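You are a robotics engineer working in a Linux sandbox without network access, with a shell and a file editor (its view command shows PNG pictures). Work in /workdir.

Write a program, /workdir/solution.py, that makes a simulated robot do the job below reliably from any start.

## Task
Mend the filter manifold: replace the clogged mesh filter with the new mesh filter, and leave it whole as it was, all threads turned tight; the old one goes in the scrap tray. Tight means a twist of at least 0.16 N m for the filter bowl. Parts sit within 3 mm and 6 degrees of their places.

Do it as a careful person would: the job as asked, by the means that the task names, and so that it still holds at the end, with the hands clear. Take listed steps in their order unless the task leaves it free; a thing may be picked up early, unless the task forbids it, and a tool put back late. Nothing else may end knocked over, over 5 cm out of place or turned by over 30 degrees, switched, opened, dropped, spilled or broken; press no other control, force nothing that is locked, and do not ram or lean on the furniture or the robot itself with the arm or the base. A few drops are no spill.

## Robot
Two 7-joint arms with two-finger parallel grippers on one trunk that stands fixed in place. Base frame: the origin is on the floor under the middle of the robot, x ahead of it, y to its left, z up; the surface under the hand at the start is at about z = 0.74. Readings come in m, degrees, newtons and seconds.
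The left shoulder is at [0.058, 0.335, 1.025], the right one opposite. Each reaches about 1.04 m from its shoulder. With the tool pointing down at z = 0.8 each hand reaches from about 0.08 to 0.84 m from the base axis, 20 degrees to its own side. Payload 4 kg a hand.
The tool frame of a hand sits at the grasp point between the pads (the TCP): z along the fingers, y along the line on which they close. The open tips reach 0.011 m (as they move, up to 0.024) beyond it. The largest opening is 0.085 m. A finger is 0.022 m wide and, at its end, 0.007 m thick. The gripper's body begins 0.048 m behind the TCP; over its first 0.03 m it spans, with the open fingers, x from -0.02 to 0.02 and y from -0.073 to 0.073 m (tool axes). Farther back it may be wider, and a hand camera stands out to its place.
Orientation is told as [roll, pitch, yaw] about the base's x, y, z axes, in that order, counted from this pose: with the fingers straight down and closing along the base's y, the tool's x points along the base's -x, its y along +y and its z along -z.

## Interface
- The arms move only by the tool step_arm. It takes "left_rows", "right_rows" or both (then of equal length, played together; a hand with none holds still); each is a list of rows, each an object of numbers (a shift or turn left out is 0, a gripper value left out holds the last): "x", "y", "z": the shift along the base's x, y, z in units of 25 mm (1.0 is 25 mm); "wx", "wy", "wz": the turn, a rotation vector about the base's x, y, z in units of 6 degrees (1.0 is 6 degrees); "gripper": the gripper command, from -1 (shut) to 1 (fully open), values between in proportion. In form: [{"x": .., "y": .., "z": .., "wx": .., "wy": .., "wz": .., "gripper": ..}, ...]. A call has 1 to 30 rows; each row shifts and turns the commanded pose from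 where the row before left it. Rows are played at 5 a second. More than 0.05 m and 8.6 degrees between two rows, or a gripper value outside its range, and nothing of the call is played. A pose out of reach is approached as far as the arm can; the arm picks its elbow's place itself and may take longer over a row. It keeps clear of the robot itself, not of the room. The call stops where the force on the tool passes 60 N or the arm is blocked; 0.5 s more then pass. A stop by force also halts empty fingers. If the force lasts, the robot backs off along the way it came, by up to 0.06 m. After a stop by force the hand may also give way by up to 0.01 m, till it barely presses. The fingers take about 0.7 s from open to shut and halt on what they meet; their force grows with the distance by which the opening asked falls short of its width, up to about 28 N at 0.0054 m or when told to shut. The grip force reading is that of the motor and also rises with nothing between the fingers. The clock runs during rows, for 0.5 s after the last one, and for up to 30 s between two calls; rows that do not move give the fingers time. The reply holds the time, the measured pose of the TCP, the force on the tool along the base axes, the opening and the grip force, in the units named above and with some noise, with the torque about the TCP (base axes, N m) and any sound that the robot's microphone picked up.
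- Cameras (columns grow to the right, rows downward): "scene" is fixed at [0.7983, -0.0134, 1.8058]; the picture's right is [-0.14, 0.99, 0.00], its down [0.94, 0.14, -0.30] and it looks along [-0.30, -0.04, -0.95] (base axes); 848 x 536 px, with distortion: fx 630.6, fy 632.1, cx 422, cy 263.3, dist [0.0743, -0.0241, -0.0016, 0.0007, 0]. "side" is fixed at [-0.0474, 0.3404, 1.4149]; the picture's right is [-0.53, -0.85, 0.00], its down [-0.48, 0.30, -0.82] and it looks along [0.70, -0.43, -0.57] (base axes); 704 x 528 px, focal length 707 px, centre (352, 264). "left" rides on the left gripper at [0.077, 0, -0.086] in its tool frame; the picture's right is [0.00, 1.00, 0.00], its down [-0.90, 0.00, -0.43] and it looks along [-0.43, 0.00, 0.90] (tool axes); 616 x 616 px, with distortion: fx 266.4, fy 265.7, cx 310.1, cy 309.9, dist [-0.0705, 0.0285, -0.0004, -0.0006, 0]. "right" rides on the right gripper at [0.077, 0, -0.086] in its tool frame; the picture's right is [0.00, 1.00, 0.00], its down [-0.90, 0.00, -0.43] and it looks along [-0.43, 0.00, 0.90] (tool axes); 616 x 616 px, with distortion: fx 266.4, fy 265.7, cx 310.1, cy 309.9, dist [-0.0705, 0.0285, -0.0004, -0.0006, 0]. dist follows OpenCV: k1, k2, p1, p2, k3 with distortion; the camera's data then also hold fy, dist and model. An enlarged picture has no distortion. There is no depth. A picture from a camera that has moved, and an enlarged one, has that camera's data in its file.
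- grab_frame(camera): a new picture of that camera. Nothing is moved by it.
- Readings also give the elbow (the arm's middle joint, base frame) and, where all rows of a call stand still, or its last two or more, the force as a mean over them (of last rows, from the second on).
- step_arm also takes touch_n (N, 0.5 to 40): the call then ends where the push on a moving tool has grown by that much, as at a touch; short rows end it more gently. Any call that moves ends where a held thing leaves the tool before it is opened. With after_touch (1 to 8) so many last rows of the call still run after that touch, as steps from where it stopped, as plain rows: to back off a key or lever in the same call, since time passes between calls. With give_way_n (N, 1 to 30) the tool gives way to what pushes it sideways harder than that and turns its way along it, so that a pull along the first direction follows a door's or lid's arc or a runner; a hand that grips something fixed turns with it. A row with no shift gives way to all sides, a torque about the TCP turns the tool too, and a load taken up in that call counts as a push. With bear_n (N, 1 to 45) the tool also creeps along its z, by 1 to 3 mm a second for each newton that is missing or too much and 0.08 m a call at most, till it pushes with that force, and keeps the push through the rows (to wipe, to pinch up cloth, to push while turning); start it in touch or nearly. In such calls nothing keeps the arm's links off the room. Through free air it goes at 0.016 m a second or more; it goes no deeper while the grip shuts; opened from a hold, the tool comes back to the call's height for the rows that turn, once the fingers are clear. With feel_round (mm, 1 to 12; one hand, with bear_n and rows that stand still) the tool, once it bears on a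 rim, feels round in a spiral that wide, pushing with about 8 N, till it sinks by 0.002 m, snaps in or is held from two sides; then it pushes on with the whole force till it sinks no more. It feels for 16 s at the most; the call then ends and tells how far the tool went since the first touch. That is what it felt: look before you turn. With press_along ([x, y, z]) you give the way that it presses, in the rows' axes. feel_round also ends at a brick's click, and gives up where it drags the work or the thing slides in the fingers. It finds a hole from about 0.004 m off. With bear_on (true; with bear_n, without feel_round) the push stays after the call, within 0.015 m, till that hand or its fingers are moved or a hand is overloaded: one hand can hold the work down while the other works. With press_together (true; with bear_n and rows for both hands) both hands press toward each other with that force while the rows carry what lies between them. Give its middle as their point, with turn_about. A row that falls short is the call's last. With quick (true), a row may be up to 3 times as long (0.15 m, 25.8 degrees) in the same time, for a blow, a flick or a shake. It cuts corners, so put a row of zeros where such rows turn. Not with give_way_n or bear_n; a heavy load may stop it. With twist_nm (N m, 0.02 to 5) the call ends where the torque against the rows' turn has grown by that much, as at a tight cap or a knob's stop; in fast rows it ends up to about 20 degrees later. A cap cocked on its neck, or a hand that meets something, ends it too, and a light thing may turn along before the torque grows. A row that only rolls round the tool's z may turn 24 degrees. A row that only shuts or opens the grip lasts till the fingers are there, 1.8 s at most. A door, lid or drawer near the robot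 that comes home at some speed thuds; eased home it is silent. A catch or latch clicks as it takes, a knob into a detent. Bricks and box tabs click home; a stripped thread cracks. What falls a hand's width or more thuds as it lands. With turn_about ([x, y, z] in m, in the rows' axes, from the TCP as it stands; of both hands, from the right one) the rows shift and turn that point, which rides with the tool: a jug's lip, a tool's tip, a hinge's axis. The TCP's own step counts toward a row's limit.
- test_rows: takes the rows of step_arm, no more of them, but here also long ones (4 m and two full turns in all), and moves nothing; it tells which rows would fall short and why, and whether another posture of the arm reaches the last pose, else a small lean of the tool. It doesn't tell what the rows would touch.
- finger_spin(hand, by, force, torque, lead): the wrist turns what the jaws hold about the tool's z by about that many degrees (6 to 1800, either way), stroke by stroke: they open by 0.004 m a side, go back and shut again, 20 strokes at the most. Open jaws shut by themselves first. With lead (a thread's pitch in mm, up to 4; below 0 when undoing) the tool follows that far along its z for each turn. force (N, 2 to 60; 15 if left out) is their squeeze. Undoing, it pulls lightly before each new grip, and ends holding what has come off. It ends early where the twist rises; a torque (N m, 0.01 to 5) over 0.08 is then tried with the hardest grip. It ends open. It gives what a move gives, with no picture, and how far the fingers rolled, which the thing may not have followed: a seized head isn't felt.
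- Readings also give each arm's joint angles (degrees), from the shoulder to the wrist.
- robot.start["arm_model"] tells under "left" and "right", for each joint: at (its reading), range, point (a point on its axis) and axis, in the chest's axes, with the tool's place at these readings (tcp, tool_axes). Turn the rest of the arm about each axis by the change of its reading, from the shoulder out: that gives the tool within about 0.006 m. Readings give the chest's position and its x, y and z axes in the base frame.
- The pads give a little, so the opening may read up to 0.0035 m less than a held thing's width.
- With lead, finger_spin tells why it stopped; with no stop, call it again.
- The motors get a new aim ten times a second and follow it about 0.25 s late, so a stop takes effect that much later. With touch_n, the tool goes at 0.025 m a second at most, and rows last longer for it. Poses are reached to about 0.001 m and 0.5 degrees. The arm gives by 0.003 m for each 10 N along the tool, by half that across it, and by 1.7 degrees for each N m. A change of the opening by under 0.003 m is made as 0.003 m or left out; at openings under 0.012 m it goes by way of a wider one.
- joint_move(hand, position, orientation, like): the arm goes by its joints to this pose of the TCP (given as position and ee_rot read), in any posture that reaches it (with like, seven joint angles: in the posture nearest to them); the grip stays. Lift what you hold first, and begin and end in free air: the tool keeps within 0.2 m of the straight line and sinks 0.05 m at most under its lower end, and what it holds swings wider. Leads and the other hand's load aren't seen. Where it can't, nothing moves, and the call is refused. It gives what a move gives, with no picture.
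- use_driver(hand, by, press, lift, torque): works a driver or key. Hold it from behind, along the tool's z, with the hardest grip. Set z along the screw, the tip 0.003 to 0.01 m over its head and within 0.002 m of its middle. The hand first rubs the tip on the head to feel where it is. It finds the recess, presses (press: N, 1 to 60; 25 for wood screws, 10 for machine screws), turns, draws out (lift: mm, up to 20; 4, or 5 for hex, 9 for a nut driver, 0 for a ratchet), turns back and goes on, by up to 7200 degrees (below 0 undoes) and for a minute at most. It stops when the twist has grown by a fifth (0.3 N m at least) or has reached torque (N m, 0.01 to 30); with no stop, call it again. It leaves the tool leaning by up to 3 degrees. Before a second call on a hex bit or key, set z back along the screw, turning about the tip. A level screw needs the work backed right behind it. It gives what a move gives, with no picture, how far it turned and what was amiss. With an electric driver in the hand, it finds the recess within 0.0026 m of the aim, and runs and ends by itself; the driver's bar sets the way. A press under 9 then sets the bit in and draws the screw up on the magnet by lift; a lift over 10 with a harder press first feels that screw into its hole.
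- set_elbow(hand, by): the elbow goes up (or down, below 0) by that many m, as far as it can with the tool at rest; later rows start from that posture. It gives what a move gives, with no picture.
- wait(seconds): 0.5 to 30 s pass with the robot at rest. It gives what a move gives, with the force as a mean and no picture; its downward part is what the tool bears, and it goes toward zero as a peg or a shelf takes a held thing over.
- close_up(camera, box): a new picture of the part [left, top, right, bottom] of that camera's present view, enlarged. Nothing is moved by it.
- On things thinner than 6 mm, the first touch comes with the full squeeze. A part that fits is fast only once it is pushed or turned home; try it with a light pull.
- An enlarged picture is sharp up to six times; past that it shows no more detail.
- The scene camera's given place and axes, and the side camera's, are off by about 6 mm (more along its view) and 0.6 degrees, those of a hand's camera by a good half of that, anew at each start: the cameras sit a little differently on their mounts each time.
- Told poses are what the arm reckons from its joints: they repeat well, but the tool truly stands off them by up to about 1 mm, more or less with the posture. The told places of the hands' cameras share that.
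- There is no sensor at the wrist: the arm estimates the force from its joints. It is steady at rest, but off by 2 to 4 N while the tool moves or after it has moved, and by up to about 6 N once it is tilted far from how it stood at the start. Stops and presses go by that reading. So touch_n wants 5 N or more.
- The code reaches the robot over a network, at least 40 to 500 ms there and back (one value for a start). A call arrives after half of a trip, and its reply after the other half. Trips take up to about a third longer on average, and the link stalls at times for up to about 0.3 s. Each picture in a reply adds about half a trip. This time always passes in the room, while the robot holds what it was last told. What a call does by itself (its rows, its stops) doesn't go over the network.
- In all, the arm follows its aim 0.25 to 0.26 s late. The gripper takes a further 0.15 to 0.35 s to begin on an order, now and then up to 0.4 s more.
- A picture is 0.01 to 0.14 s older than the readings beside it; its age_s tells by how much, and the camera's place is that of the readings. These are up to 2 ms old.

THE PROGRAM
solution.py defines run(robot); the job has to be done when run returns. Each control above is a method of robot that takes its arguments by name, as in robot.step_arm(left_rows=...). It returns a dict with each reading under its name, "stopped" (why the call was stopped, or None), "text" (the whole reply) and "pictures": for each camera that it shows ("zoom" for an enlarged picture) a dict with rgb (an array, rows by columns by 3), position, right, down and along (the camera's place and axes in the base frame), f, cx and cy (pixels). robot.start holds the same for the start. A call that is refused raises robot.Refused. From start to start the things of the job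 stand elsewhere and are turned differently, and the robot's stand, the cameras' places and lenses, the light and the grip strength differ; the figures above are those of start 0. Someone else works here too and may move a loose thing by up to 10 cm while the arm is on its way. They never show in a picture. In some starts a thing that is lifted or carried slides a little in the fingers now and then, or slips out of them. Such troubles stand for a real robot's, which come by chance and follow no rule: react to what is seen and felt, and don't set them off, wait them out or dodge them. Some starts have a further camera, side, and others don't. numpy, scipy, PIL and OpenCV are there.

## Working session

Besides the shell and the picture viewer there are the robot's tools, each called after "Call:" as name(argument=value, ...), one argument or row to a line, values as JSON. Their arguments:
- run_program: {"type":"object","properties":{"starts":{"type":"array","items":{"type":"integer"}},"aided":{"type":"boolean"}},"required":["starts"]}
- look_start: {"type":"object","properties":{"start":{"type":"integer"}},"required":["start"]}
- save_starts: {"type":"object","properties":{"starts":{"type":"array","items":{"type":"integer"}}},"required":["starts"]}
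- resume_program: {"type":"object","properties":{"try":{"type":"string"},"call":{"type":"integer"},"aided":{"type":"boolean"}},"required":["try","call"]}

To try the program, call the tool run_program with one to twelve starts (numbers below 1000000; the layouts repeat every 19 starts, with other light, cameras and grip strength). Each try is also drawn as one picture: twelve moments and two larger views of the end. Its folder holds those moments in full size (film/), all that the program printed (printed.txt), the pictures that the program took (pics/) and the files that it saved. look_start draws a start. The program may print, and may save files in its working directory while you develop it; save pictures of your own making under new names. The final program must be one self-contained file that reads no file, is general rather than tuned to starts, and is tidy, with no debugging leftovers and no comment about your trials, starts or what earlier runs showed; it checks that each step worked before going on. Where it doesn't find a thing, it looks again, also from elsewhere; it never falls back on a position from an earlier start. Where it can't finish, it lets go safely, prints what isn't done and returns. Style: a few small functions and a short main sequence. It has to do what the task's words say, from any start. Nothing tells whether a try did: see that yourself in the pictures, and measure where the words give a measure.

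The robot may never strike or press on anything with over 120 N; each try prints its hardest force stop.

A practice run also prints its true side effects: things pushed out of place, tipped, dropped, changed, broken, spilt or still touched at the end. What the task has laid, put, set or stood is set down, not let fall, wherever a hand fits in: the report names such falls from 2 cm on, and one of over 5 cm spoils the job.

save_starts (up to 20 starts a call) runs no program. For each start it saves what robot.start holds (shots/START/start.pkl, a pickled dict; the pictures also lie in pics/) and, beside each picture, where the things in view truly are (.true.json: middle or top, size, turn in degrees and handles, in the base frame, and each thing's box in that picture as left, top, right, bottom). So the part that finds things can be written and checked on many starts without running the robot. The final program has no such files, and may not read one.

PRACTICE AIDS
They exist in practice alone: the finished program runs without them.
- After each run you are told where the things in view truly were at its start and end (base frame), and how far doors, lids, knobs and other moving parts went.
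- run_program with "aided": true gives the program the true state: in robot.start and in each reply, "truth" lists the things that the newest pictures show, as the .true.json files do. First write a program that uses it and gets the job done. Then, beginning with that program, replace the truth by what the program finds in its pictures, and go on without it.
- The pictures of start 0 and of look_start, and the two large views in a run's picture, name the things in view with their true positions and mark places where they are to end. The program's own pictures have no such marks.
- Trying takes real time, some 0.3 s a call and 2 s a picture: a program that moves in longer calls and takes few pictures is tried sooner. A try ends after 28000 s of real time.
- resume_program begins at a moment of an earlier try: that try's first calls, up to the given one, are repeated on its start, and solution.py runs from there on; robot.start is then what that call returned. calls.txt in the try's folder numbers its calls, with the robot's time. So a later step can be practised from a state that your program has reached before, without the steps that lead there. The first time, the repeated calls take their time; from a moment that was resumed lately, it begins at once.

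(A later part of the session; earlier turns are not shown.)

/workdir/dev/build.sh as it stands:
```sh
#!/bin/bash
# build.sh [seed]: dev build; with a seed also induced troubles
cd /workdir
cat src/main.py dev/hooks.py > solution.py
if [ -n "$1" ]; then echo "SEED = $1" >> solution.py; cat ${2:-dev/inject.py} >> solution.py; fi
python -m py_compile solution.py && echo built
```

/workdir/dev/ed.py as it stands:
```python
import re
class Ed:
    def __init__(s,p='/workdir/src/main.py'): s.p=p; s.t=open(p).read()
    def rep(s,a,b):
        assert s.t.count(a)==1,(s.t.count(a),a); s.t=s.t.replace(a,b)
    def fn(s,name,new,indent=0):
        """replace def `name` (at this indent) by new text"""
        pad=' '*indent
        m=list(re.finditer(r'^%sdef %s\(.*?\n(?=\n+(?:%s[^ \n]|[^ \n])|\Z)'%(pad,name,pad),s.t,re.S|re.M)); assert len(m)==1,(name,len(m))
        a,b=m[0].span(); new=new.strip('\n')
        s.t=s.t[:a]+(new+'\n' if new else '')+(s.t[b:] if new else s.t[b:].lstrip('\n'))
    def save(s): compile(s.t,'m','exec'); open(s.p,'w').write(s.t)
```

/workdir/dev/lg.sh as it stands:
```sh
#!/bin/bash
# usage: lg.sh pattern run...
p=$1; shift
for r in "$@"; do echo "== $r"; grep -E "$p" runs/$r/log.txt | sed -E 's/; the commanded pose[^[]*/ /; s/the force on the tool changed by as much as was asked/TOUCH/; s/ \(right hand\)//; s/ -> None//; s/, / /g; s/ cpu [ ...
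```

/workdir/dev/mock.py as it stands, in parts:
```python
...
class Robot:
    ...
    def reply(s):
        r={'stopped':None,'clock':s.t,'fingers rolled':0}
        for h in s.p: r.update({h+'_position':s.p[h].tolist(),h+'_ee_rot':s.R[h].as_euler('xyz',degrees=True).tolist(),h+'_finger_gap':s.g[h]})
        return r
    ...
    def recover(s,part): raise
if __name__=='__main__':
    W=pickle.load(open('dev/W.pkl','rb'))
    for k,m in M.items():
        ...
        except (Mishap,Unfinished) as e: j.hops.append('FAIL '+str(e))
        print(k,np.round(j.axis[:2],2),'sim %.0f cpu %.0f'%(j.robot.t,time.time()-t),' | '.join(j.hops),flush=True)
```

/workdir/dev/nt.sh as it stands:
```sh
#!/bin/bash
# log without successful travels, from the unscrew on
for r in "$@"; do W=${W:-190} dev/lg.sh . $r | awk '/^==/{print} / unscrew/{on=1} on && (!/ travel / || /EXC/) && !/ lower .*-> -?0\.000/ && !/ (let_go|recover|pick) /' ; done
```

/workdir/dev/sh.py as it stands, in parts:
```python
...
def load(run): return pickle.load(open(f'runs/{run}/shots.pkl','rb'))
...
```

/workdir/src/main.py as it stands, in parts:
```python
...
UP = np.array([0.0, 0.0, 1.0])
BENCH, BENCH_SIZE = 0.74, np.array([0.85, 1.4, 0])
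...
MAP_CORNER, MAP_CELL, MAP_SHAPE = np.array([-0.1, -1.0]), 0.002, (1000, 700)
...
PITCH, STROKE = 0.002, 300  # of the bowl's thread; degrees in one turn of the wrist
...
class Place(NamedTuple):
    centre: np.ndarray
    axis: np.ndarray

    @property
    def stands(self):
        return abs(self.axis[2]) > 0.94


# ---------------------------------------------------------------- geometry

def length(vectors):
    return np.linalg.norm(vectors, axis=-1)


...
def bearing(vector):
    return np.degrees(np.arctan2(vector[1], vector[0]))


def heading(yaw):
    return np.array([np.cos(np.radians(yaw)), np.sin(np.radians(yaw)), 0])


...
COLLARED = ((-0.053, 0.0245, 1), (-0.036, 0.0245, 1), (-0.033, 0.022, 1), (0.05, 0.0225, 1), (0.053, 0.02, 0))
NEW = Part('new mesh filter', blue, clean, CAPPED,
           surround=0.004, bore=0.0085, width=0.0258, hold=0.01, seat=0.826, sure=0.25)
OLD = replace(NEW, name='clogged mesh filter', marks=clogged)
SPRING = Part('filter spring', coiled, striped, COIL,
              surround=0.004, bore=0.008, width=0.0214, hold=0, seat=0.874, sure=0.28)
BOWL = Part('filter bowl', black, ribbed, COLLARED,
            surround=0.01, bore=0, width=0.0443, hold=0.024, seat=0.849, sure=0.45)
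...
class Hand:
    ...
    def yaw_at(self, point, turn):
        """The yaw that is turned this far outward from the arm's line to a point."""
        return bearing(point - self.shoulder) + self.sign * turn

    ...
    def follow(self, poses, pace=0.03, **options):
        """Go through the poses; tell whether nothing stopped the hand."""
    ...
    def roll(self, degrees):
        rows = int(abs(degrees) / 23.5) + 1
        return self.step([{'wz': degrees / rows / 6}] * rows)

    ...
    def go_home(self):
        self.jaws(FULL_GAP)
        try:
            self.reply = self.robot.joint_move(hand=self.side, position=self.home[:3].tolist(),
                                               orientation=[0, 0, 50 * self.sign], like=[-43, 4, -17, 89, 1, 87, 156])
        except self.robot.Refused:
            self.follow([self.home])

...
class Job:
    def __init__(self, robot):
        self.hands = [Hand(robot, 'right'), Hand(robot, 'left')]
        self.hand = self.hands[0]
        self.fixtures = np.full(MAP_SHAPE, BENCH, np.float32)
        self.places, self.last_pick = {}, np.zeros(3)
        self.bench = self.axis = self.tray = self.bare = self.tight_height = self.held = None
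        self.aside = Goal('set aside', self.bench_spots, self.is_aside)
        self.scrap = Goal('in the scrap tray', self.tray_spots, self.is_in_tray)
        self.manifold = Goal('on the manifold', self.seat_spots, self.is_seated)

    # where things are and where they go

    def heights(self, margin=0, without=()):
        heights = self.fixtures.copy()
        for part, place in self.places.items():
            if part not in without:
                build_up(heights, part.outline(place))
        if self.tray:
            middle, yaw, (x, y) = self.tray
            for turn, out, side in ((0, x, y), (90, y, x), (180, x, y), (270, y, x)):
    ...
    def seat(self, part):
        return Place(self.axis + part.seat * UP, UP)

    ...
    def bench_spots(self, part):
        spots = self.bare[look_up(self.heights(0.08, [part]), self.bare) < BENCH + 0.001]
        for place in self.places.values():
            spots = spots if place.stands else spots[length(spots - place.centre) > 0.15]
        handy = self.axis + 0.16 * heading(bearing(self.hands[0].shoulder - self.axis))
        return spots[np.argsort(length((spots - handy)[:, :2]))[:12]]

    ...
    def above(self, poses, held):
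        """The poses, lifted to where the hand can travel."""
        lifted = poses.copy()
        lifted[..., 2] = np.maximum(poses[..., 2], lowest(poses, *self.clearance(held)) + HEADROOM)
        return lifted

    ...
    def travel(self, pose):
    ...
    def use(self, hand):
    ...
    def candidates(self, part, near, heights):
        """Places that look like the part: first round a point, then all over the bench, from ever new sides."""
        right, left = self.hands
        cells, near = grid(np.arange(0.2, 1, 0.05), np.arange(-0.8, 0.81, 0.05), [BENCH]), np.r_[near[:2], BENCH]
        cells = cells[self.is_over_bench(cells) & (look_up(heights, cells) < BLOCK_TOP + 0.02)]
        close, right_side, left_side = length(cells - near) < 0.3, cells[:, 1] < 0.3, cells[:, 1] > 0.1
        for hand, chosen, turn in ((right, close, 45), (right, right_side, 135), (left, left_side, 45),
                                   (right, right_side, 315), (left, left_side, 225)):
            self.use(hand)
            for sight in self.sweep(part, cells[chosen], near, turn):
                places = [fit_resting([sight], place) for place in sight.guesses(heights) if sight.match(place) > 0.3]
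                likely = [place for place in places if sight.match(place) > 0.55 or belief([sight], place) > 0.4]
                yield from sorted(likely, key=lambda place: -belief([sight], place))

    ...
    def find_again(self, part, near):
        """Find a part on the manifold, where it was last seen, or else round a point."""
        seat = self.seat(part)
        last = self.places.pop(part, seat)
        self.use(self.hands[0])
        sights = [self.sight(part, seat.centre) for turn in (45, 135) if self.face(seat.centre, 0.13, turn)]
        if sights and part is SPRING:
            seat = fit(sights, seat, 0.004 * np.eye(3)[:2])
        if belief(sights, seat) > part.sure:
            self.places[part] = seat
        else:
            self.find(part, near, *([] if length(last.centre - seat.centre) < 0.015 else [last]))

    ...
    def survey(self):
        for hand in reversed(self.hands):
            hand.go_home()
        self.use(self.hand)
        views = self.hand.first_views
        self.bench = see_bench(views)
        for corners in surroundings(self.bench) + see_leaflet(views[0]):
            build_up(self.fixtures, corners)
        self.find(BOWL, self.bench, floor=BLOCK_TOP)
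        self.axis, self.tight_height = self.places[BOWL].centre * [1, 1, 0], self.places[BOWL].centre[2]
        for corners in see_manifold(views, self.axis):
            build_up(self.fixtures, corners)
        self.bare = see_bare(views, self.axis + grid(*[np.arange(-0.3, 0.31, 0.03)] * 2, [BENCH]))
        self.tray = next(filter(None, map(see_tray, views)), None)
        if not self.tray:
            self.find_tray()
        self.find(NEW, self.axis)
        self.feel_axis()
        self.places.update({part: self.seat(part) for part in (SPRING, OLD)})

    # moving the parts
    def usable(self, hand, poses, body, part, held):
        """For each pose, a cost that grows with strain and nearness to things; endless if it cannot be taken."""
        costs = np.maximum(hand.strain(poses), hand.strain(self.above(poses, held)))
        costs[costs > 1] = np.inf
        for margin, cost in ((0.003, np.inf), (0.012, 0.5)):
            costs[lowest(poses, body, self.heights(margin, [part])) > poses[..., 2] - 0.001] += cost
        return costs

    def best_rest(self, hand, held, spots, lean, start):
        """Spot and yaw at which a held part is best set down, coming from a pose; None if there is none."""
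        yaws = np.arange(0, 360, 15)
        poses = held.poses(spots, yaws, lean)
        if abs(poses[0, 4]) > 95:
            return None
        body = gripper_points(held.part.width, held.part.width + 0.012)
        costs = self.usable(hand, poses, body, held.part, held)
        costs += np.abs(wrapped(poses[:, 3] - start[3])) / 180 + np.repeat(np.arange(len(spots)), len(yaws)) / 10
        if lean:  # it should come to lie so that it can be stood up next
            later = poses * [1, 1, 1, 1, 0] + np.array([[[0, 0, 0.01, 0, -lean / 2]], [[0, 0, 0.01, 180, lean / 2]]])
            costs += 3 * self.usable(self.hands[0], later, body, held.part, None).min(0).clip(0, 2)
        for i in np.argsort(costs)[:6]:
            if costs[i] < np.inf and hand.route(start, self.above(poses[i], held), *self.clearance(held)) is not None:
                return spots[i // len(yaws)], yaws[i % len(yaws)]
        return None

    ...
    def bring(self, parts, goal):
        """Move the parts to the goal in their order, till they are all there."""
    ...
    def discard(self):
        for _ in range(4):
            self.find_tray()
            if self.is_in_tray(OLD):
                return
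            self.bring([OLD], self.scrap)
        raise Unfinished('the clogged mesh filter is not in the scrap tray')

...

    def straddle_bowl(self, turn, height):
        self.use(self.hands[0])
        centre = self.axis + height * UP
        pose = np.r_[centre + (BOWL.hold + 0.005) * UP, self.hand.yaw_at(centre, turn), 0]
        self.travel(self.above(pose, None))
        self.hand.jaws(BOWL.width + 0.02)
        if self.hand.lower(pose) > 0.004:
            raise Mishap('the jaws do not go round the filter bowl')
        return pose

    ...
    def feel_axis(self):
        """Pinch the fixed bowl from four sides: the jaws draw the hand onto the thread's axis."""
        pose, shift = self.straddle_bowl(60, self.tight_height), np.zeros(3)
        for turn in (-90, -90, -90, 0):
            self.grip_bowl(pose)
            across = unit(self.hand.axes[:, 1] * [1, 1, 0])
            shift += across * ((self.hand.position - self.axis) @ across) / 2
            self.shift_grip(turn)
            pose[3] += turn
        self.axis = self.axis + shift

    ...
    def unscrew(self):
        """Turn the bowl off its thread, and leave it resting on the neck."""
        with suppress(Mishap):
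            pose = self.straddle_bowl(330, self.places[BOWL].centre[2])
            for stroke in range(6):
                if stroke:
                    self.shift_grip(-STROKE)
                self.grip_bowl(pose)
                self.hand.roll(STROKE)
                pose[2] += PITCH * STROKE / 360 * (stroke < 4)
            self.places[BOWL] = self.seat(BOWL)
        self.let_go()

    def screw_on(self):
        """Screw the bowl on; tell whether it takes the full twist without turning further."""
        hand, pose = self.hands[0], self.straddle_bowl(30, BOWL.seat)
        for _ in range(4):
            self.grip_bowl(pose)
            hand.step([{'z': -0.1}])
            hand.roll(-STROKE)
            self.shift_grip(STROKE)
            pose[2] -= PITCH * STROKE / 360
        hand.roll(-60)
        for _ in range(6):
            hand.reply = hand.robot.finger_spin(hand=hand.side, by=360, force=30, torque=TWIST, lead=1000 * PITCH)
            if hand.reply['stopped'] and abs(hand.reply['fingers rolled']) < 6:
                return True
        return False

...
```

```bash
cd /workdir; W=200 dev/nt.sh 019_start62 | cut -c1-190
```

```text
== 019_start62
252/399 unscrew 
252/401 choose bowl set aside -> (right,([.6252 -.0348 .8801 . .],0.0683,[.4758 -.095 .74],315,0)) 
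257 glance bowl #25 match 0.86 marks 1.00 err [0.2 0.2 0. ] tilt 0/0
266 ease_off 
272 check_grip #26 P([.0006 -.0002 .0302]|[-. -. -1.000]) match 0.96 err [-0.8 0.2 0.1] tilt 1/0
 STOP 6: TOUCH [.4758 -.0954 .8238] [-0.2 1.3 0.1] 0.11
280 glance bowl #27 match 0.89 marks 1.00 err [-0.2 1. 0. ] tilt 0/0
280/436 set_down [.4758 -.095 .74] 315 0 
280/439 choose spring set aside -> (right,([.6252 -.0348 .8906 315 .],0.0454,[.4758 -.215 .74],315,0)) 
286 glance spring #28 match 0.67 marks 1.00 err [0.2 0.2 0. ] tilt 0/0
296 check_grip #29 P([.0005 -. .0157]|[. -. -1.000]) match 0.92 err [0.3 0.6 0.5] tilt 0/1
 STOP 6: TOUCH [.4759 -.215 .7662] [-1.0 0.4 3.7] 0.14
306 glance spring #30 match 0.70 marks 0.90 err [-0.2 0. 0. ] tilt 0/0
306/474 set_down [.4758 -.215 .74] 315 0 
312/484 find_tray 
312/486 choose clogged in the scrap tray -> (right,([.6238 -.0345 .8443 345 10],0.0498,[.6213 .1704 .743],15,0)) 
317 glance clogged #32 match 0.63 marks 1.00 err [0.2 0.2 0. ] tilt 0/0
331 check_grip #33 P([.0021 -.0001 .0188]|[-.17 . -.98]) match 0.63 err [ 0.4 -0.3 0.2] tilt 0/0
 STOP 6: TOUCH [.6206 .1704 .8009] [-2.5 0.1 3.5] 0.06
334 lower [.6201 .1702 .7999 15 10] -> 0.00101 [.6206 .1704 .8009 15 10] gap 0.0256 F[-2.5 0.1 3.5] j[33 76 -54 31 60 77 136]
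339 glance clogged #34 match 0.73 marks 1.00 err [ 1.3 0.4 -1. ] tilt 0/0
339/522 set_down [.6213 .1704 .743] 15 0 
342/526 find_tray 
342/527 choose new on the manifold -> (right,([.684 -.2703 .7976 330 .],0.0498,[.6252 -.0348 .788],330,0)) 
350 glance new #36 match 0.92 marks 1.00 err [1. 0.7 1.2] tilt 0/0
362 check_grip #37 P([-.0018 -.0003 .0212]|[-. . -1.000]) match 0.88 err [ 0.9 -0.3 -0.5] tilt 0/0
 STOP 24: TOUCH [.6242 -.0339 .8466] [-3.0 -0.4 3.2] 0.12
375 glance new #38 match 0.62 marks 1.00 err [ 1.2 -0.8 0. ] tilt 0/0
375/566 set_down [.6252 -.0348 .788] 330 0 
375/567 choose spring on the manifold -> (right,([.4758 -.215 .7666 330 .],0.0454,[.6252 -.0348 .864],330,0)) 
379 glance spring #39 match 0.65 marks 0.94 err [-0.2 0. 0. ] tilt 0/0
386 lower [.4758 -.215 .7666 330 .] -> 0.001419 [.4761 -.2145 .768 -30 .1] gap 0.0452 F[-1.6 1.0 0.6] j[-13 50 -45 108 51 44 90]
 seat belief #41 0.05 
 recognise #45 P([.4485 -.2881 .75]|[. . 1.000]) belief 0.14 [(0.0 0.38) (0.28 1.0) (0.0 0.38) (0.0 0.38)] 
 recognise #50 P([.4486 -.2866 .7504]|[. . 1.000]) belief 0.91 [(0.88 1.0) (0.87 1.0) (0.9 1.0) (0.91 1.0)] err [0.6 0.4 0.4] tilt 0/0
447 find spring [.4761 -.2148 .7679] P([.4758 -.215 .75]|[. . 1.000]) 
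447 find_again spring [.4761 -.2148 .7679] 
447/658 choose spring on the manifold -> (right,([.4494 -.2853 .7685 60 -10],0.0454,[.6252 -.0348 .864],60,0)) 
453 glance spring #51 match 0.74 marks 0.46 err [0.6 0.4 0.4] tilt 0/0
460 lower [.4494 -.2853 .7685 60 -10] -> -0.001742 [.4489 -.2847 .7668 60 -10] gap 0.0460 F[-2.4 0.5 1.7] j[21 41 12 110 -1 37 -130]
467 check_grip #52 P([-.0018 .0001 .0194]|[.18 -. -.98]) match 0.72 err [-0.4 -0.5 -0.7] tilt 0/0
 STOP 9: TOUCH [.6255 -.034 .8925] [-2.0 3.0 2.1] 0.17
477 glance spring #53 match 0.60 marks 0.96 err [0.2 0.2 0. ] tilt 0/0
477/702 set_down [.6252 -.0348 .864] 60 0 
477/703 choose bowl on the manifold -> (right,([.4758 -.095 .8241 105 .],0.0683,[.6252 -.0348 .796],105,0)) 
481 glance bowl #54 match 0.45 marks 1.00 err [-0.2 1. 0. ] tilt 0/0
 STOP 6: the held thing left the tool [.5672 -.0582 .9535] [-0.2 0.0 0.4] 0.09
491 travel [.6252 -.0349 .9883 105 .1] -> EXC the filter bowl slipped out [.5672 -.0582 .9535 105 .2] gap 0.0020 F[-0.2 0.0 0.4] j[28 40 1 65 0 74 -103]
491/720 set_down [.6252 -.0348 .796] 105 0 -> EXC the filter bowl slipped out 
 seat belief #56 0.26 err [94.2 37.2 56. ] tilt 0/0
 recognise #61 P([.5321 -.0724 .7934]|[. . 1.000]) belief 0.87 [(0.72 1.0) (0.84 1.0) (0.91 1.0) (0.74 1.0)] err [ 1.1 -0.4 0.4] tilt 0/0
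530 find bowl [.5672 -.0582 .9535] 
530 find_again bowl [.5672 -.0582 .9535] 
 seat belief #63 0.64 err [0.3 0.2 0. ] tilt 0/0
560 find_again spring [.6252 -.0348 .] 
560/817 choose bowl on the manifold -> (right,([.5321 -.0724 .8245 255 .],0.0683,[.6252 -.0348 .796],255,0)) 
565 glance bowl #64 match 0.89 marks 1.00 err [ 1.1 -0.4 0.4] tilt 0/0
570 lower [.5321 -.0724 .8245 255 .] -> -1.222e-05 [.5327 -.0721 .8245 -105 .2] gap 0.0684 F[-0.8 0.6 2.9] j[13 48 -28 84 26 55 27]
578 check_grip #65 P([-.0003 -. .0326]|[-. -. -1.000]) match 0.99 err [-0.1 0.5 0.1] tilt 0/0
 STOP 24: TOUCH [.6255 -.0342 .8818] [-2.2 2.0 0.3] 0.02
590 glance bowl #66 match 0.82 marks 1.00 err [0.2 0.2 0. ] tilt 0/0
590/856 set_down [.6252 -.0348 .796] 255 0 
 STOP finger_spin the twist at the wrist rose to the torque asked for 234.0 3 [.6249 -.0341 .8692] [-1.8 1.6 1.2] -0.03
 STOP finger_spin the twist at the wrist rose to the torque asked for 17.0 2 [.625 -.0337 .8693] [-0.8 0.6 -0.1] 0.04
 STOP finger_spin the twist at the wrist rose to the torque asked for 0.0 2 [.6251 -.034 .8693] [0.0 0.3 0.8] 0.01
 recognise #70 P([.6257 -.035 .8414]|[. . 1.000]) belief 0.82 [(0.8 1.0) (0.81 1.0) (0.82 1.0) (0.81 1.0)] err [0.7 0. 0.4] tilt 0/0
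736 find bowl [.6252 -.0348 .] P([.6252 -.0348 .841]|[. . 1.000]) 
736/1024 tighten -> True dz 0.0003
```

View /workdir/runs/019_start62/film.png

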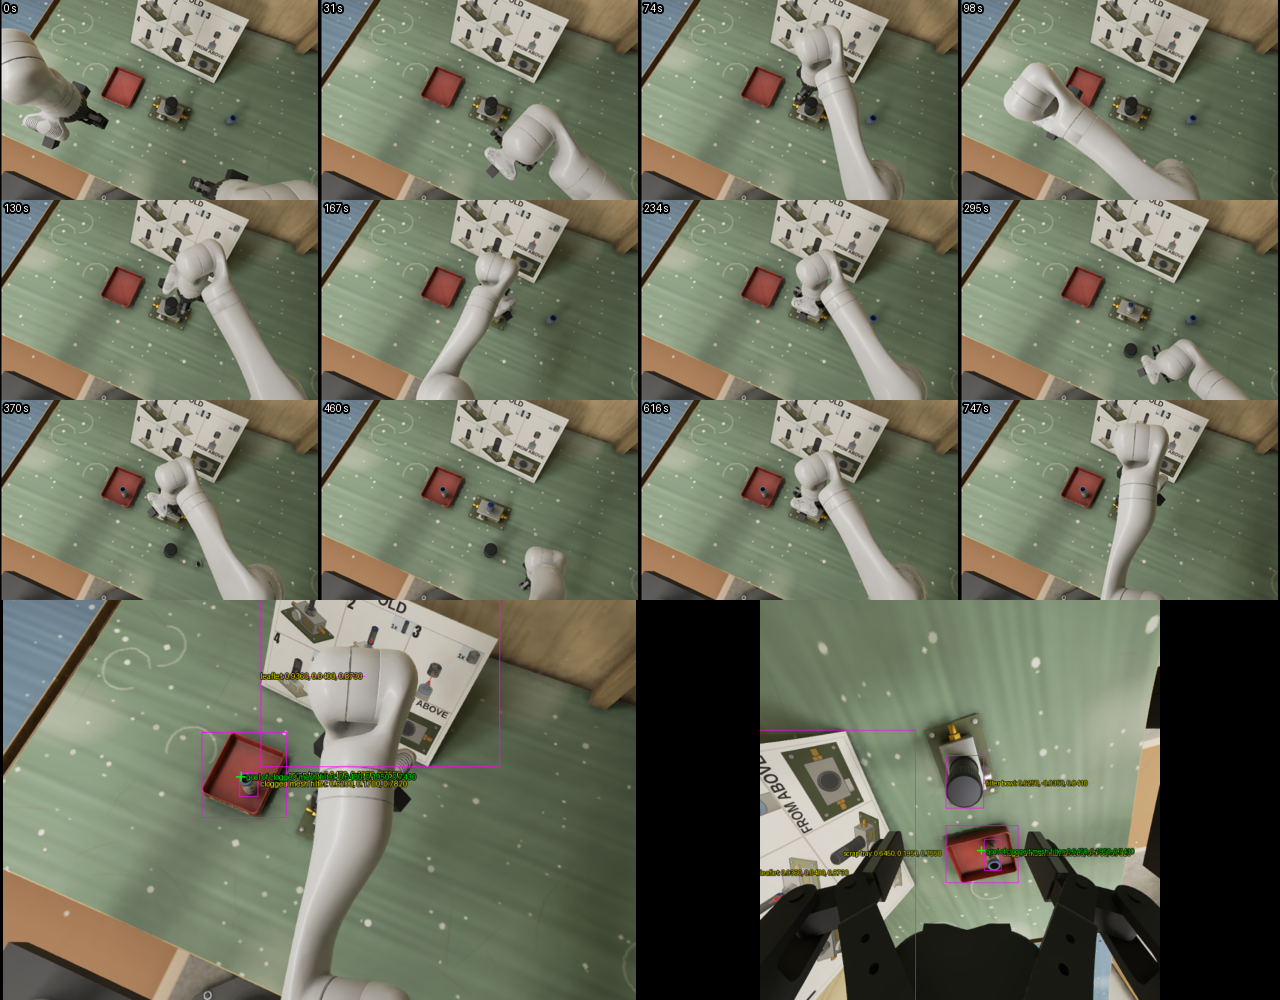

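```bash
cd /workdir; cp src/main.py src/main_v15.py; cat > dev/t13.py <<'EOF'
"""planner on shifted layouts"""
import sys; sys.path.insert(0,'dev')
from mock import *
W=pickle.load(open('dev/W.pkl','rb'))
Hand.go_home=lambda h: h.follow([h.home])
Robot.finger_spin=lambda s,**k: dict(s.reply(),stopped='x')
def shifted(k,target):
    m=M[k]; d=np.r_[target,0]-m['axis']; c=np.round(d[:2]/MAP_CELL)
    H=cv2.warpAffine(m['H'].astype(np.float32),np.float32([[1,0,c[0]],[0,1,c[1]]]),MAP_SHAPE[::-1],flags=cv2.INTER_NEAREST,borderValue=BENCH)
    n=[t for t in W[k][2] if t['name']=='new mesh filter']
    return dict(H=H,axis=m['axis']+d,tray=(m['tray'][0]+d,*m['tray'][1:]),bare=m['bare']+d),np.array(n[0]['centre'])+d
class L(J):
    def find(s,*a,**k): pass
def case(k,target):
    m,new=shifted(k,target); j=L(m); j.tight_height=0.841; j.bench=j.axis+[.075,.2,0]
    if hasattr(j,'choose_hands'): j.choose_hands()
    j.places={p:j.seat(p) for p in (BOWL,SPRING,OLD)}; j.places[NEW]=Place(new,UP); t=time.time()
    try:
        j.robot.width=BOWL.width; j.feel_axis()
        j.bring([BOWL,SPRING],j.aside); j.discard(); j.bring([NEW,SPRING,BOWL],j.manifold); j.screw_on()
    except (Mishap,Unfinished) as e: j.hops.append('FAIL '+str(e))
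    print(k,target,np.round(new[:2],2),'cpu %.0f'%(time.time()-t),' | '.join(h.split(' y')[0]+('>'+h.split('>')[1].split()[0] if '>' in h else '') for h in j.hops),flush=True)
if __name__=='__main__':
    ks=[k for k in M if any(t['name']=='new mesh filter' for t in W[k][2])]
    rng=np.random.default_rng(int(sys.argv[2]))
    for target in eval(sys.argv[1]): case(ks[rng.integers(len(ks))],target)
EOF
python - <<'EOF'
import pickle,numpy as np
M=pickle.load(open('/workdir/dev/M.pkl','rb')); W=pickle.load(open('/workdir/dev/W.pkl','rb'))
for k,m in M.items():
    n=[t for t in W[k][2] if t['name']=='new mesh filter']
    print(k,np.round(m['axis'][:2],3),n and np.round(np.array(n[0]['centre'][:2])-m['axis'][:2],3), n and n[0]['centre'][:2])
EOF
(timeout 550 python dev/t13.py '[(x,y) for x in (.475,.575,.675) for y in (-.235,-.135,-.035,.065,.165)]' 0 > /tmp/a.txt 2>&1 & timeout 550 python dev/t13.py '[(x,y) for x in (.425,.625,.725) for y in (-.185,-.085,.015,.065,.115)]' 1 > /tmp/b.txt 2>&1; wait); cat /tmp/a.txt /tmp/b.txt
```

```text
007_start0 [ 0.575 -0.035] [ 0.069 -0.054] [0.644, -0.089]
007_start12 [0.575 0.065] [ 0.118 -0.205] [0.693, -0.14]
007_start15 [ 0.525 -0.035] [-0.138 -0.035] [0.387, -0.07]
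007_start2 [ 0.525 -0.035] [-0.138 -0.074] [0.387, -0.109]
007_start3 [ 0.675 -0.035] [0.028 0.131] [0.703, 0.096]
007_start5 [ 0.625 -0.035] [ 0.058 -0.236] [0.683, -0.271]
007_start6 [ 0.625 -0.035] [ 0.187 -0.255] [0.812, -0.29]
007_start8 [0.575 0.015] [ 0.059 -0.189] [0.634, -0.174]
008_start1 [ 0.625 -0.035] [0.079 0.05 ] [0.704, 0.015]
008_start10 [ 0.675 -0.135] [-0.073  0.017] [0.602, -0.118]
008_start11 [ 0.575 -0.135] [ 0.073 -0.016] [0.648, -0.151]
008_start13 [0.625 0.015] [-0.096 -0.19 ] [0.529, -0.175]
008_start14 [ 0.525 -0.035] [ 0.009 -0.096] [0.534, -0.131]
008_start16 [ 0.525 -0.035] [0.093 0.092] [0.618, 0.057]
008_start17 [ 0.575 -0.035] [ 0.006 -0.124] [0.581, -0.159]
008_start18 [ 0.575 -0.035] [-0.126 -0.034] [0.449, -0.069]
008_start19 [ 0.575 -0.035] [ 0.069 -0.054] [0.644, -0.089]
008_start4 [ 0.525 -0.085] [-0.066 -0.047] [0.459, -0.132]
008_start7 [ 0.575 -0.135] [ 0.073 -0.118] [0.648, -0.253]
008_start9 [0.525 0.015] [-0.038 -0.093] [0.487, -0.078]
008_start4 (0.475, -0.235) [ 0.41 -0.28] cpu 20 rbow t10>10 | rspr t10>10 | rfil t0>0 | rfil t10>10 | rspr t10>10 | rbow t10>10
008_start14 (0.475, -0.135) [ 0.48 -0.23] cpu 17 rbow t0>0 | rspr t10>10 | rfil t0>0 | rfil t0>0 | rspr t10>10 | rbow t0>0
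008_start11 (0.475, -0.035) [ 0.55 -0.05] cpu 17 rbow t0>0 | rspr t0>0 | rfil t0>0 | rfil t0>0 | rspr t0>0 | rbow t0>0
007_start5 (0.475, 0.065) [ 0.53 -0.17] cpu 15 rbow t0>0 | rspr t0>0 | rfil t10>10 | rfil t0>0 | rspr t0>0 | rbow t0>0
007_start6 (0.475, 0.165) [ 0.66 -0.09] cpu 22 rbow t0>0 | rspr t0>0 | rfil t-20>-20 | rfil t0>0 | rspr t0>0 | rbow t0>0
007_start0 (0.575, -0.235) [ 0.64 -0.29] cpu 14 rbow t0>0 | rspr t0>0 | rfil t0>0 | rfil t0>0 | rspr t0>0 | rbow t0>0
007_start12 (0.575, -0.135) [ 0.69 -0.34] cpu 16 rbow t0>0 | rspr t0>0 | rfil t0>0 | rfil t0>0 | rspr t0>0 | rbow t0>0
007_start0 (0.575, -0.035) [ 0.64 -0.09] cpu 20 rbow t0>0 | rspr t0>0 | rfil t10>10 | rfil t0>0 | rspr t0>0 | rbow t0>0
007_start2 (0.575, 0.065) [ 0.44 -0.01] cpu 24 rbow t0>0 | rspr t0>0 | rfil t20>20 | rfil t0>0 | rspr t0>0 | rbow t0>0
008_start19 (0.575, 0.165) [0.64 0.11] cpu 1 FAIL the arm has no way to get there
008_start14 (0.675, -0.235) [ 0.68 -0.33] cpu 19 rbow t0>0 | rspr t0>0 | rfil t0>0 | rfil t0>0 | rspr t0>0 | rbow t0>0
008_start7 (0.675, -0.135) [ 0.75 -0.25] cpu 20 rbow t0>0 | rspr t0>0 | rfil t10>10 | rfil t0>0 | rspr t0>0 | rbow t0>0
008_start11 (0.675, -0.035) [ 0.75 -0.05] cpu 25 rbow t10>10 | rspr t0>0 | rfil t20>20 | rfil t-10>-10 | rspr t0>0 | rbow t10>10
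008_start14 (0.675, 0.065) [ 0.68 -0.03] cpu 1 FAIL the arm has no way to get there
008_start9 (0.675, 0.165) [0.64 0.07] cpu 1 FAIL the arm has no way to get there
008_start10 (0.425, -0.185) [ 0.35 -0.17] cpu 18 rbow t0>0 | rspr t10>10 | rfil t0>0 | rfil t-10>-10 | rspr t-10>-10 | rbow t0>0
008_start11 (0.425, -0.085) [ 0.5 -0.1] cpu 18 rbow t0>0 | rspr t10>10 | rfil t0>0 | rfil t0>0 | rspr t10>10 | rbow t0>0
008_start18 (0.425, 0.015) [ 0.3  -0.02] cpu 18 rbow t0>0 | rspr t0>0 | rfil t0>0 | rfil t0>0 | rspr t0>0 | rbow t0>0
008_start9 (0.425, 0.065) [ 0.39 -0.03] cpu 15 rbow t0>0 | rspr t0>0 | rfil t0>0 | rfil t0>0 | rspr t0>0 | rbow t0>0
007_start0 (0.425, 0.115) [0.49 0.06] cpu 16 rbow t0>0 | rspr t0>0 | rfil t10>10 | rfil t0>0 | rspr t0>0 | rbow t0>0
007_start15 (0.625, -0.185) [ 0.49 -0.22] cpu 18 rbow t0>0 | rspr t0>0 | rfil t0>0 | rfil t0>0 | rspr t0>0 | rbow t0>0
008_start19 (0.625, -0.085) [ 0.69 -0.14] cpu 19 rbow t0>0 | rspr t0>0 | rfil t10>10 | rfil t0>0 | rspr t0>0 | rbow t0>0
008_start7 (0.625, 0.015) [ 0.7 -0.1] cpu 22 rbow t0>0 | rspr t0>0 | rfil t20>20 | rfil t0>0 | rspr t0>0 | rbow t0>0
007_start3 (0.625, 0.065) [0.65 0.2 ] cpu 1 FAIL the arm has no way to get there
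007_start6 (0.625, 0.115) [ 0.81 -0.14] cpu 1 FAIL the arm has no way to get there
008_start4 (0.725, -0.185) [ 0.66 -0.23] cpu 19 rbow t10>10 | rspr t0>0 | rfil t10>10 | rfil t10>10 | rspr t0>0 | rbow t10>10
008_start1 (0.725, -0.085) [ 0.8  -0.04] cpu 1 FAIL the arm has no way to get there
007_start5 (0.725, 0.015) [ 0.78 -0.22] cpu 1 FAIL the arm has no way to get there
008_start19 (0.725, 0.065) [0.79 0.01] cpu 1 FAIL the arm has no way to get there
007_start5 (0.725, 0.115) [ 0.78 -0.12] cpu 1 FAIL the arm has no way to get there
```

```bash
cd /workdir; cat > /tmp/e4.py <<'EOF'
import sys; sys.path.insert(0,'dev')
from ed import Ed
e=Ed()
e.rep("""        self.hands = [Hand(robot, 'right'), Hand(robot, 'left')]
        self.hand = self.hands[0]
""","""        self.right, self.left = Hand(robot, 'right'), Hand(robot, 'left')
        self.hand = self.main = self.right  # the hand in use, and the one that works the thread
""")
e.rep("heading(bearing(self.hands[0].shoulder - self.axis))","heading(bearing(self.main.shoulder - self.axis))")
e.rep("""        right, left = self.hands
""","")
e.rep("""        for hand, chosen, turn in ((right, close, 45), (right, right_side, 135), (left, left_side, 45),
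                                   (right, right_side, 315), (left, left_side, 225)):
""","""        for hand, chosen, turn in ((self.main, close, 45), (self.right, right_side, 135), (self.left, left_side, 135),
                                   (self.right, right_side, 315), (self.left, left_side, 315)):
""")
e.rep("""        self.use(self.hands[0])
        sights =""","""        self.use(self.main)
        sights =""")
e.rep("""        for hand in reversed(self.hands):
            hand.go_home()
        self.use(self.hand)
        views = self.hand.first_views
""","""        self.left.go_home()
        self.right.go_home()
        self.use(self.right)
        views = self.right.first_views
""")
e.rep("""        self.find(NEW, self.axis)
        self.feel_axis()
""","""        self.find(NEW, self.axis)
        self.choose_hands()
        self.feel_axis()
""")
e.rep("self.usable(self.hands[0], later,","self.usable(self.main, later,")
e.rep("""    # where things are and where they go
""","""    @property
    def hands(self):
        return (self.right, self.left) if self.main is self.right else (self.left, self.right)

    # where things are and where they go
""")
e.rep("""    def straddle_bowl(self, turn, height):
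        self.use(self.hands[0])
        centre = self.axis + height * UP
        pose = np.r_[centre + (BOWL.hold + 0.005) * UP, self.hand.yaw_at(centre, turn), 0]
        self.travel(self.above(pose, None))
""","""    def choose_hands(self):
        \"\"\"The right hand works the thread, unless that is a stretch for it and the left one is nearer.\"\"\"
        right, left = (length((self.axis - hand.shoulder)[:2]) for hand in (self.right, self.left))
        self.main = self.left if right > max(0.675, left) else self.right

    def straddle_bowl(self, height, roll):
        \"\"\"Put the open jaws round the bowl, with the wrist wound back for this roll.\"\"\"
        self.use(self.main)
        centre = self.axis + height * UP
        pose = np.r_[centre + (BOWL.hold + 0.005) * UP, self.hand.yaw_at(centre, 180) - roll / 2, 0]
        self.travel(self.above(pose + [0, 0, 0, 0, 10], None))
""")
e.rep("self.straddle_bowl(60, self.tight_height)","self.straddle_bowl(self.tight_height, -270)")
e.rep("self.straddle_bowl(330, self.places[BOWL].centre[2])","self.straddle_bowl(self.places[BOWL].centre[2], STROKE)")
e.rep("hand, pose = self.hands[0], self.straddle_bowl(30, BOWL.seat)","hand, pose = self.main, self.straddle_bowl(BOWL.seat, -STROKE)")
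e.save()
EOF
python /tmp/e4.py; grep -n "hands" src/main.py dev/*.py | grep -v "^dev/t[0-9]" | cut -c1-150;  awk 'length>120' src/main.py
(timeout 550 python dev/t13.py '[(x,y) for x in (.475,.575,.675) for y in (-.235,-.135,-.035,.015,.065,.165)]' 0 > /tmp/a.txt 2>&1 & timeout 550 python dev/t13.py '[(x,y) for x in (.425,.625,.725) for y in (-.185,-.085,.015,.065,.115)]' 1 > /tmp/b.txt 2>&1; wait); cat /tmp/a.txt /tmp/b.txt
```

```text
src/main.py:755:    def hands(self):
src/main.py:981:        self.choose_hands()
src/main.py:1046:        for way, hand in product(ways, self.hands):
src/main.py:1064:        for way, hand in product([way for way in ways if promise(way) > promise(0 * way)], self.hands):
src/main.py:1219:    def choose_hands(self):
dev/inject.py:7:    if _I['rng'] is None: _I['rng'] = np.random.default_rng(int(abs(_S['job'].hands[0].robot.start['right_position'][0]) * 1e4) + SEED
dev/mock.py:32:        for h in s.hands: h.first_views=[1]; h.reply=s.robot.start
008_start4 (0.475, -0.235) [ 0.41 -0.28] cpu 22 rbow t10>10 | rspr t10>10 | rfil t0>0 | rfil t10>10 | rspr t10>10 | rbow t10>10
008_start14 (0.475, -0.135) [ 0.48 -0.23] cpu 18 rbow t0>0 | rspr t10>10 | rfil t0>0 | rfil t0>0 | rspr t10>10 | rbow t0>0
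008_start11 (0.475, -0.035) [ 0.55 -0.05] cpu 17 rbow t0>0 | rspr t0>0 | rfil t0>0 | rfil t0>0 | rspr t0>0 | rbow t0>0
007_start5 (0.475, 0.015) [ 0.53 -0.22] cpu 18 rbow t0>0 | rspr t0>0 | rfil t0>0 | rfil t0>0 | rspr t0>0 | rbow t0>0
007_start6 (0.475, 0.065) [ 0.66 -0.19] cpu 18 rbow t0>0 | rspr t0>0 | rfil t10>10 | rfil t0>0 | rspr t0>0 | rbow t0>0
007_start0 (0.475, 0.165) [0.54 0.11] cpu 23 rbow t0>0 | rspr t0>0 | rfil t-20>-20 | rfil t0>0 | rspr t0>0 | rbow t0>0
007_start12 (0.575, -0.235) [ 0.69 -0.44] cpu 14 rbow t0>0 | rspr t0>0 | rfil t0>0 | rfil t0>0 | rspr t0>0 | rbow t0>0
007_start0 (0.575, -0.135) [ 0.64 -0.19] cpu 13 rbow t0>0 | rspr t0>0 | rfil t0>0 | rfil t0>0 | rspr t0>0 | rbow t0>0
007_start2 (0.575, -0.035) [ 0.44 -0.11] cpu 15 rbow t0>0 | rspr t0>0 | rfil t10>10 | rfil t0>0 | rspr t0>0 | rbow t0>0
008_start19 (0.575, 0.015) [ 0.64 -0.04] cpu 17 rbow t0>0 | rspr t0>0 | rfil t10>10 | rfil t0>0 | rspr t0>0 | rbow t0>0
008_start14 (0.575, 0.065) [ 0.58 -0.03] cpu 19 rbow t0>0 | rspr t0>0 | rfil t20>20 | rfil t0>0 | rspr t0>0 | rbow t0>0
008_start7 (0.575, 0.165) [0.65 0.05] cpu 14 lbow t0>0 | lspr t0>0 | lfil t0>0 | lfil t0>0 | lspr t0>0 | lbow t0>0
008_start11 (0.675, -0.235) [ 0.75 -0.25] cpu 15 rbow t0>0 | rspr t0>0 | rfil t0>0 | rfil t0>0 | rspr t0>0 | rbow t0>0
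008_start14 (0.675, -0.135) [ 0.68 -0.23] cpu 17 rbow t0>0 | rspr t0>0 | rfil t10>10 | rfil t0>0 | rspr t0>0 | rbow t0>0
008_start9 (0.675, -0.035) [ 0.64 -0.13] cpu 21 rbow t10>10 | rspr t0>0 | rfil t20>20 | rfil t10>10 | rspr t0>0 | rbow t10>10
008_start17 (0.675, 0.015) [ 0.68 -0.11] cpu 18 lbow t10>10 | lspr t10>10 | lfil t10>10 | lfil t20>20 | lspr t10>10 | lbow t10>10
008_start14 (0.675, 0.065) [ 0.68 -0.03] cpu 17 lbow t0>0 | lspr t0>0 | lfil t0>0 | lfil t10>10 | lspr t0>0 | lbow t10>10
008_start11 (0.675, 0.165) [0.75 0.15] cpu 17 lbow t0>0 | lspr t0>0 | lfil t0>0 | lfil t-10>-10 | lspr t0>0 | lbow t0>0
008_start10 (0.425, -0.185) [ 0.35 -0.17] cpu 18 rbow t0>0 | rspr t10>10 | rfil t0>0 | rfil t-10>-10 | rspr t-10>-10 | rbow t0>0
008_start11 (0.425, -0.085) [ 0.5 -0.1] cpu 19 rbow t0>0 | rspr t10>10 | rfil t0>0 | rfil t0>0 | rspr t10>10 | rbow t0>0
008_start18 (0.425, 0.015) [ 0.3  -0.02] cpu 16 rbow t0>0 | rspr t0>0 | rfil t0>0 | rfil t0>0 | rspr t0>0 | rbow t0>0
008_start9 (0.425, 0.065) [ 0.39 -0.03] cpu 16 rbow t0>0 | rspr t0>0 | rfil t0>0 | rfil t0>0 | rspr t0>0 | rbow t0>0
007_start0 (0.425, 0.115) [0.49 0.06] cpu 19 rbow t0>0 | rspr t0>0 | rfil t10>10 | rfil t0>0 | rspr t0>0 | rbow t0>0
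007_start15 (0.625, -0.185) [ 0.49 -0.22] cpu 17 rbow t0>0 | rspr t0>0 | rfil t0>0 | rfil t0>0 | rspr t0>0 | rbow t0>0
008_start19 (0.625, -0.085) [ 0.69 -0.14] cpu 17 rbow t0>0 | rspr t0>0 | rfil t10>10 | rfil t0>0 | rspr t0>0 | rbow t0>0
008_start7 (0.625, 0.015) [ 0.7 -0.1] cpu 19 rbow t0>0 | rspr t0>0 | rfil t20>20 | rfil t0>0 | rspr t0>0 | rbow t0>0
007_start3 (0.625, 0.065) [0.65 0.2 ] cpu 12 lbow t0>0 | lspr t0>0 | lfil t0>0 | lfil t0>0 | lspr t0>0 | lbow t0>0
007_start6 (0.625, 0.115) [ 0.81 -0.14] cpu 14 lbow t0>0 | lspr t0>0 | lfil t0>0 | rfil t20>20 | lspr t0>0 | lbow t0>0
008_start4 (0.725, -0.185) [ 0.66 -0.23] cpu 14 rbow t10>10 | rspr t0>0 | rfil t10>10 | rfil t10>10 | rspr t0>0 | rbow t10>10
008_start1 (0.725, -0.085) [ 0.8  -0.04] cpu 14 rbow t10>10 | rspr t10>10 | rfil t20>20 | rfil t-20>-20 | rspr t10>10 | rbow t10>10
007_start5 (0.725, 0.015) [ 0.78 -0.22] cpu 0 FAIL the arm has no way to get there
008_start19 (0.725, 0.065) [0.79 0.01] cpu 13 lbow t10>10 | lspr t10>10 | lfil t10>10 | rfil t30>30 | lspr t-10>-10 | lbow t-10>-10
007_start5 (0.725, 0.115) [ 0.78 -0.12] cpu 14 lbow t10>10 | lspr t10>10 | lfil t10>10 | lfil t30>30 | lspr t10>10 | lbow t10>10
```

```bash
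cd /workdir; cat > dev/left.py <<'EOF'

def _ch(self):
    x, y, _ = self.axis
    self.main = self.left if abs(x - .625) < .02 or (abs(x - .575) < .02 and abs(y + .035) > .02) else self.right
Job.choose_hands = _ch
EOF
dev/build.sh 1 dev/left.py
```

```text
built
```

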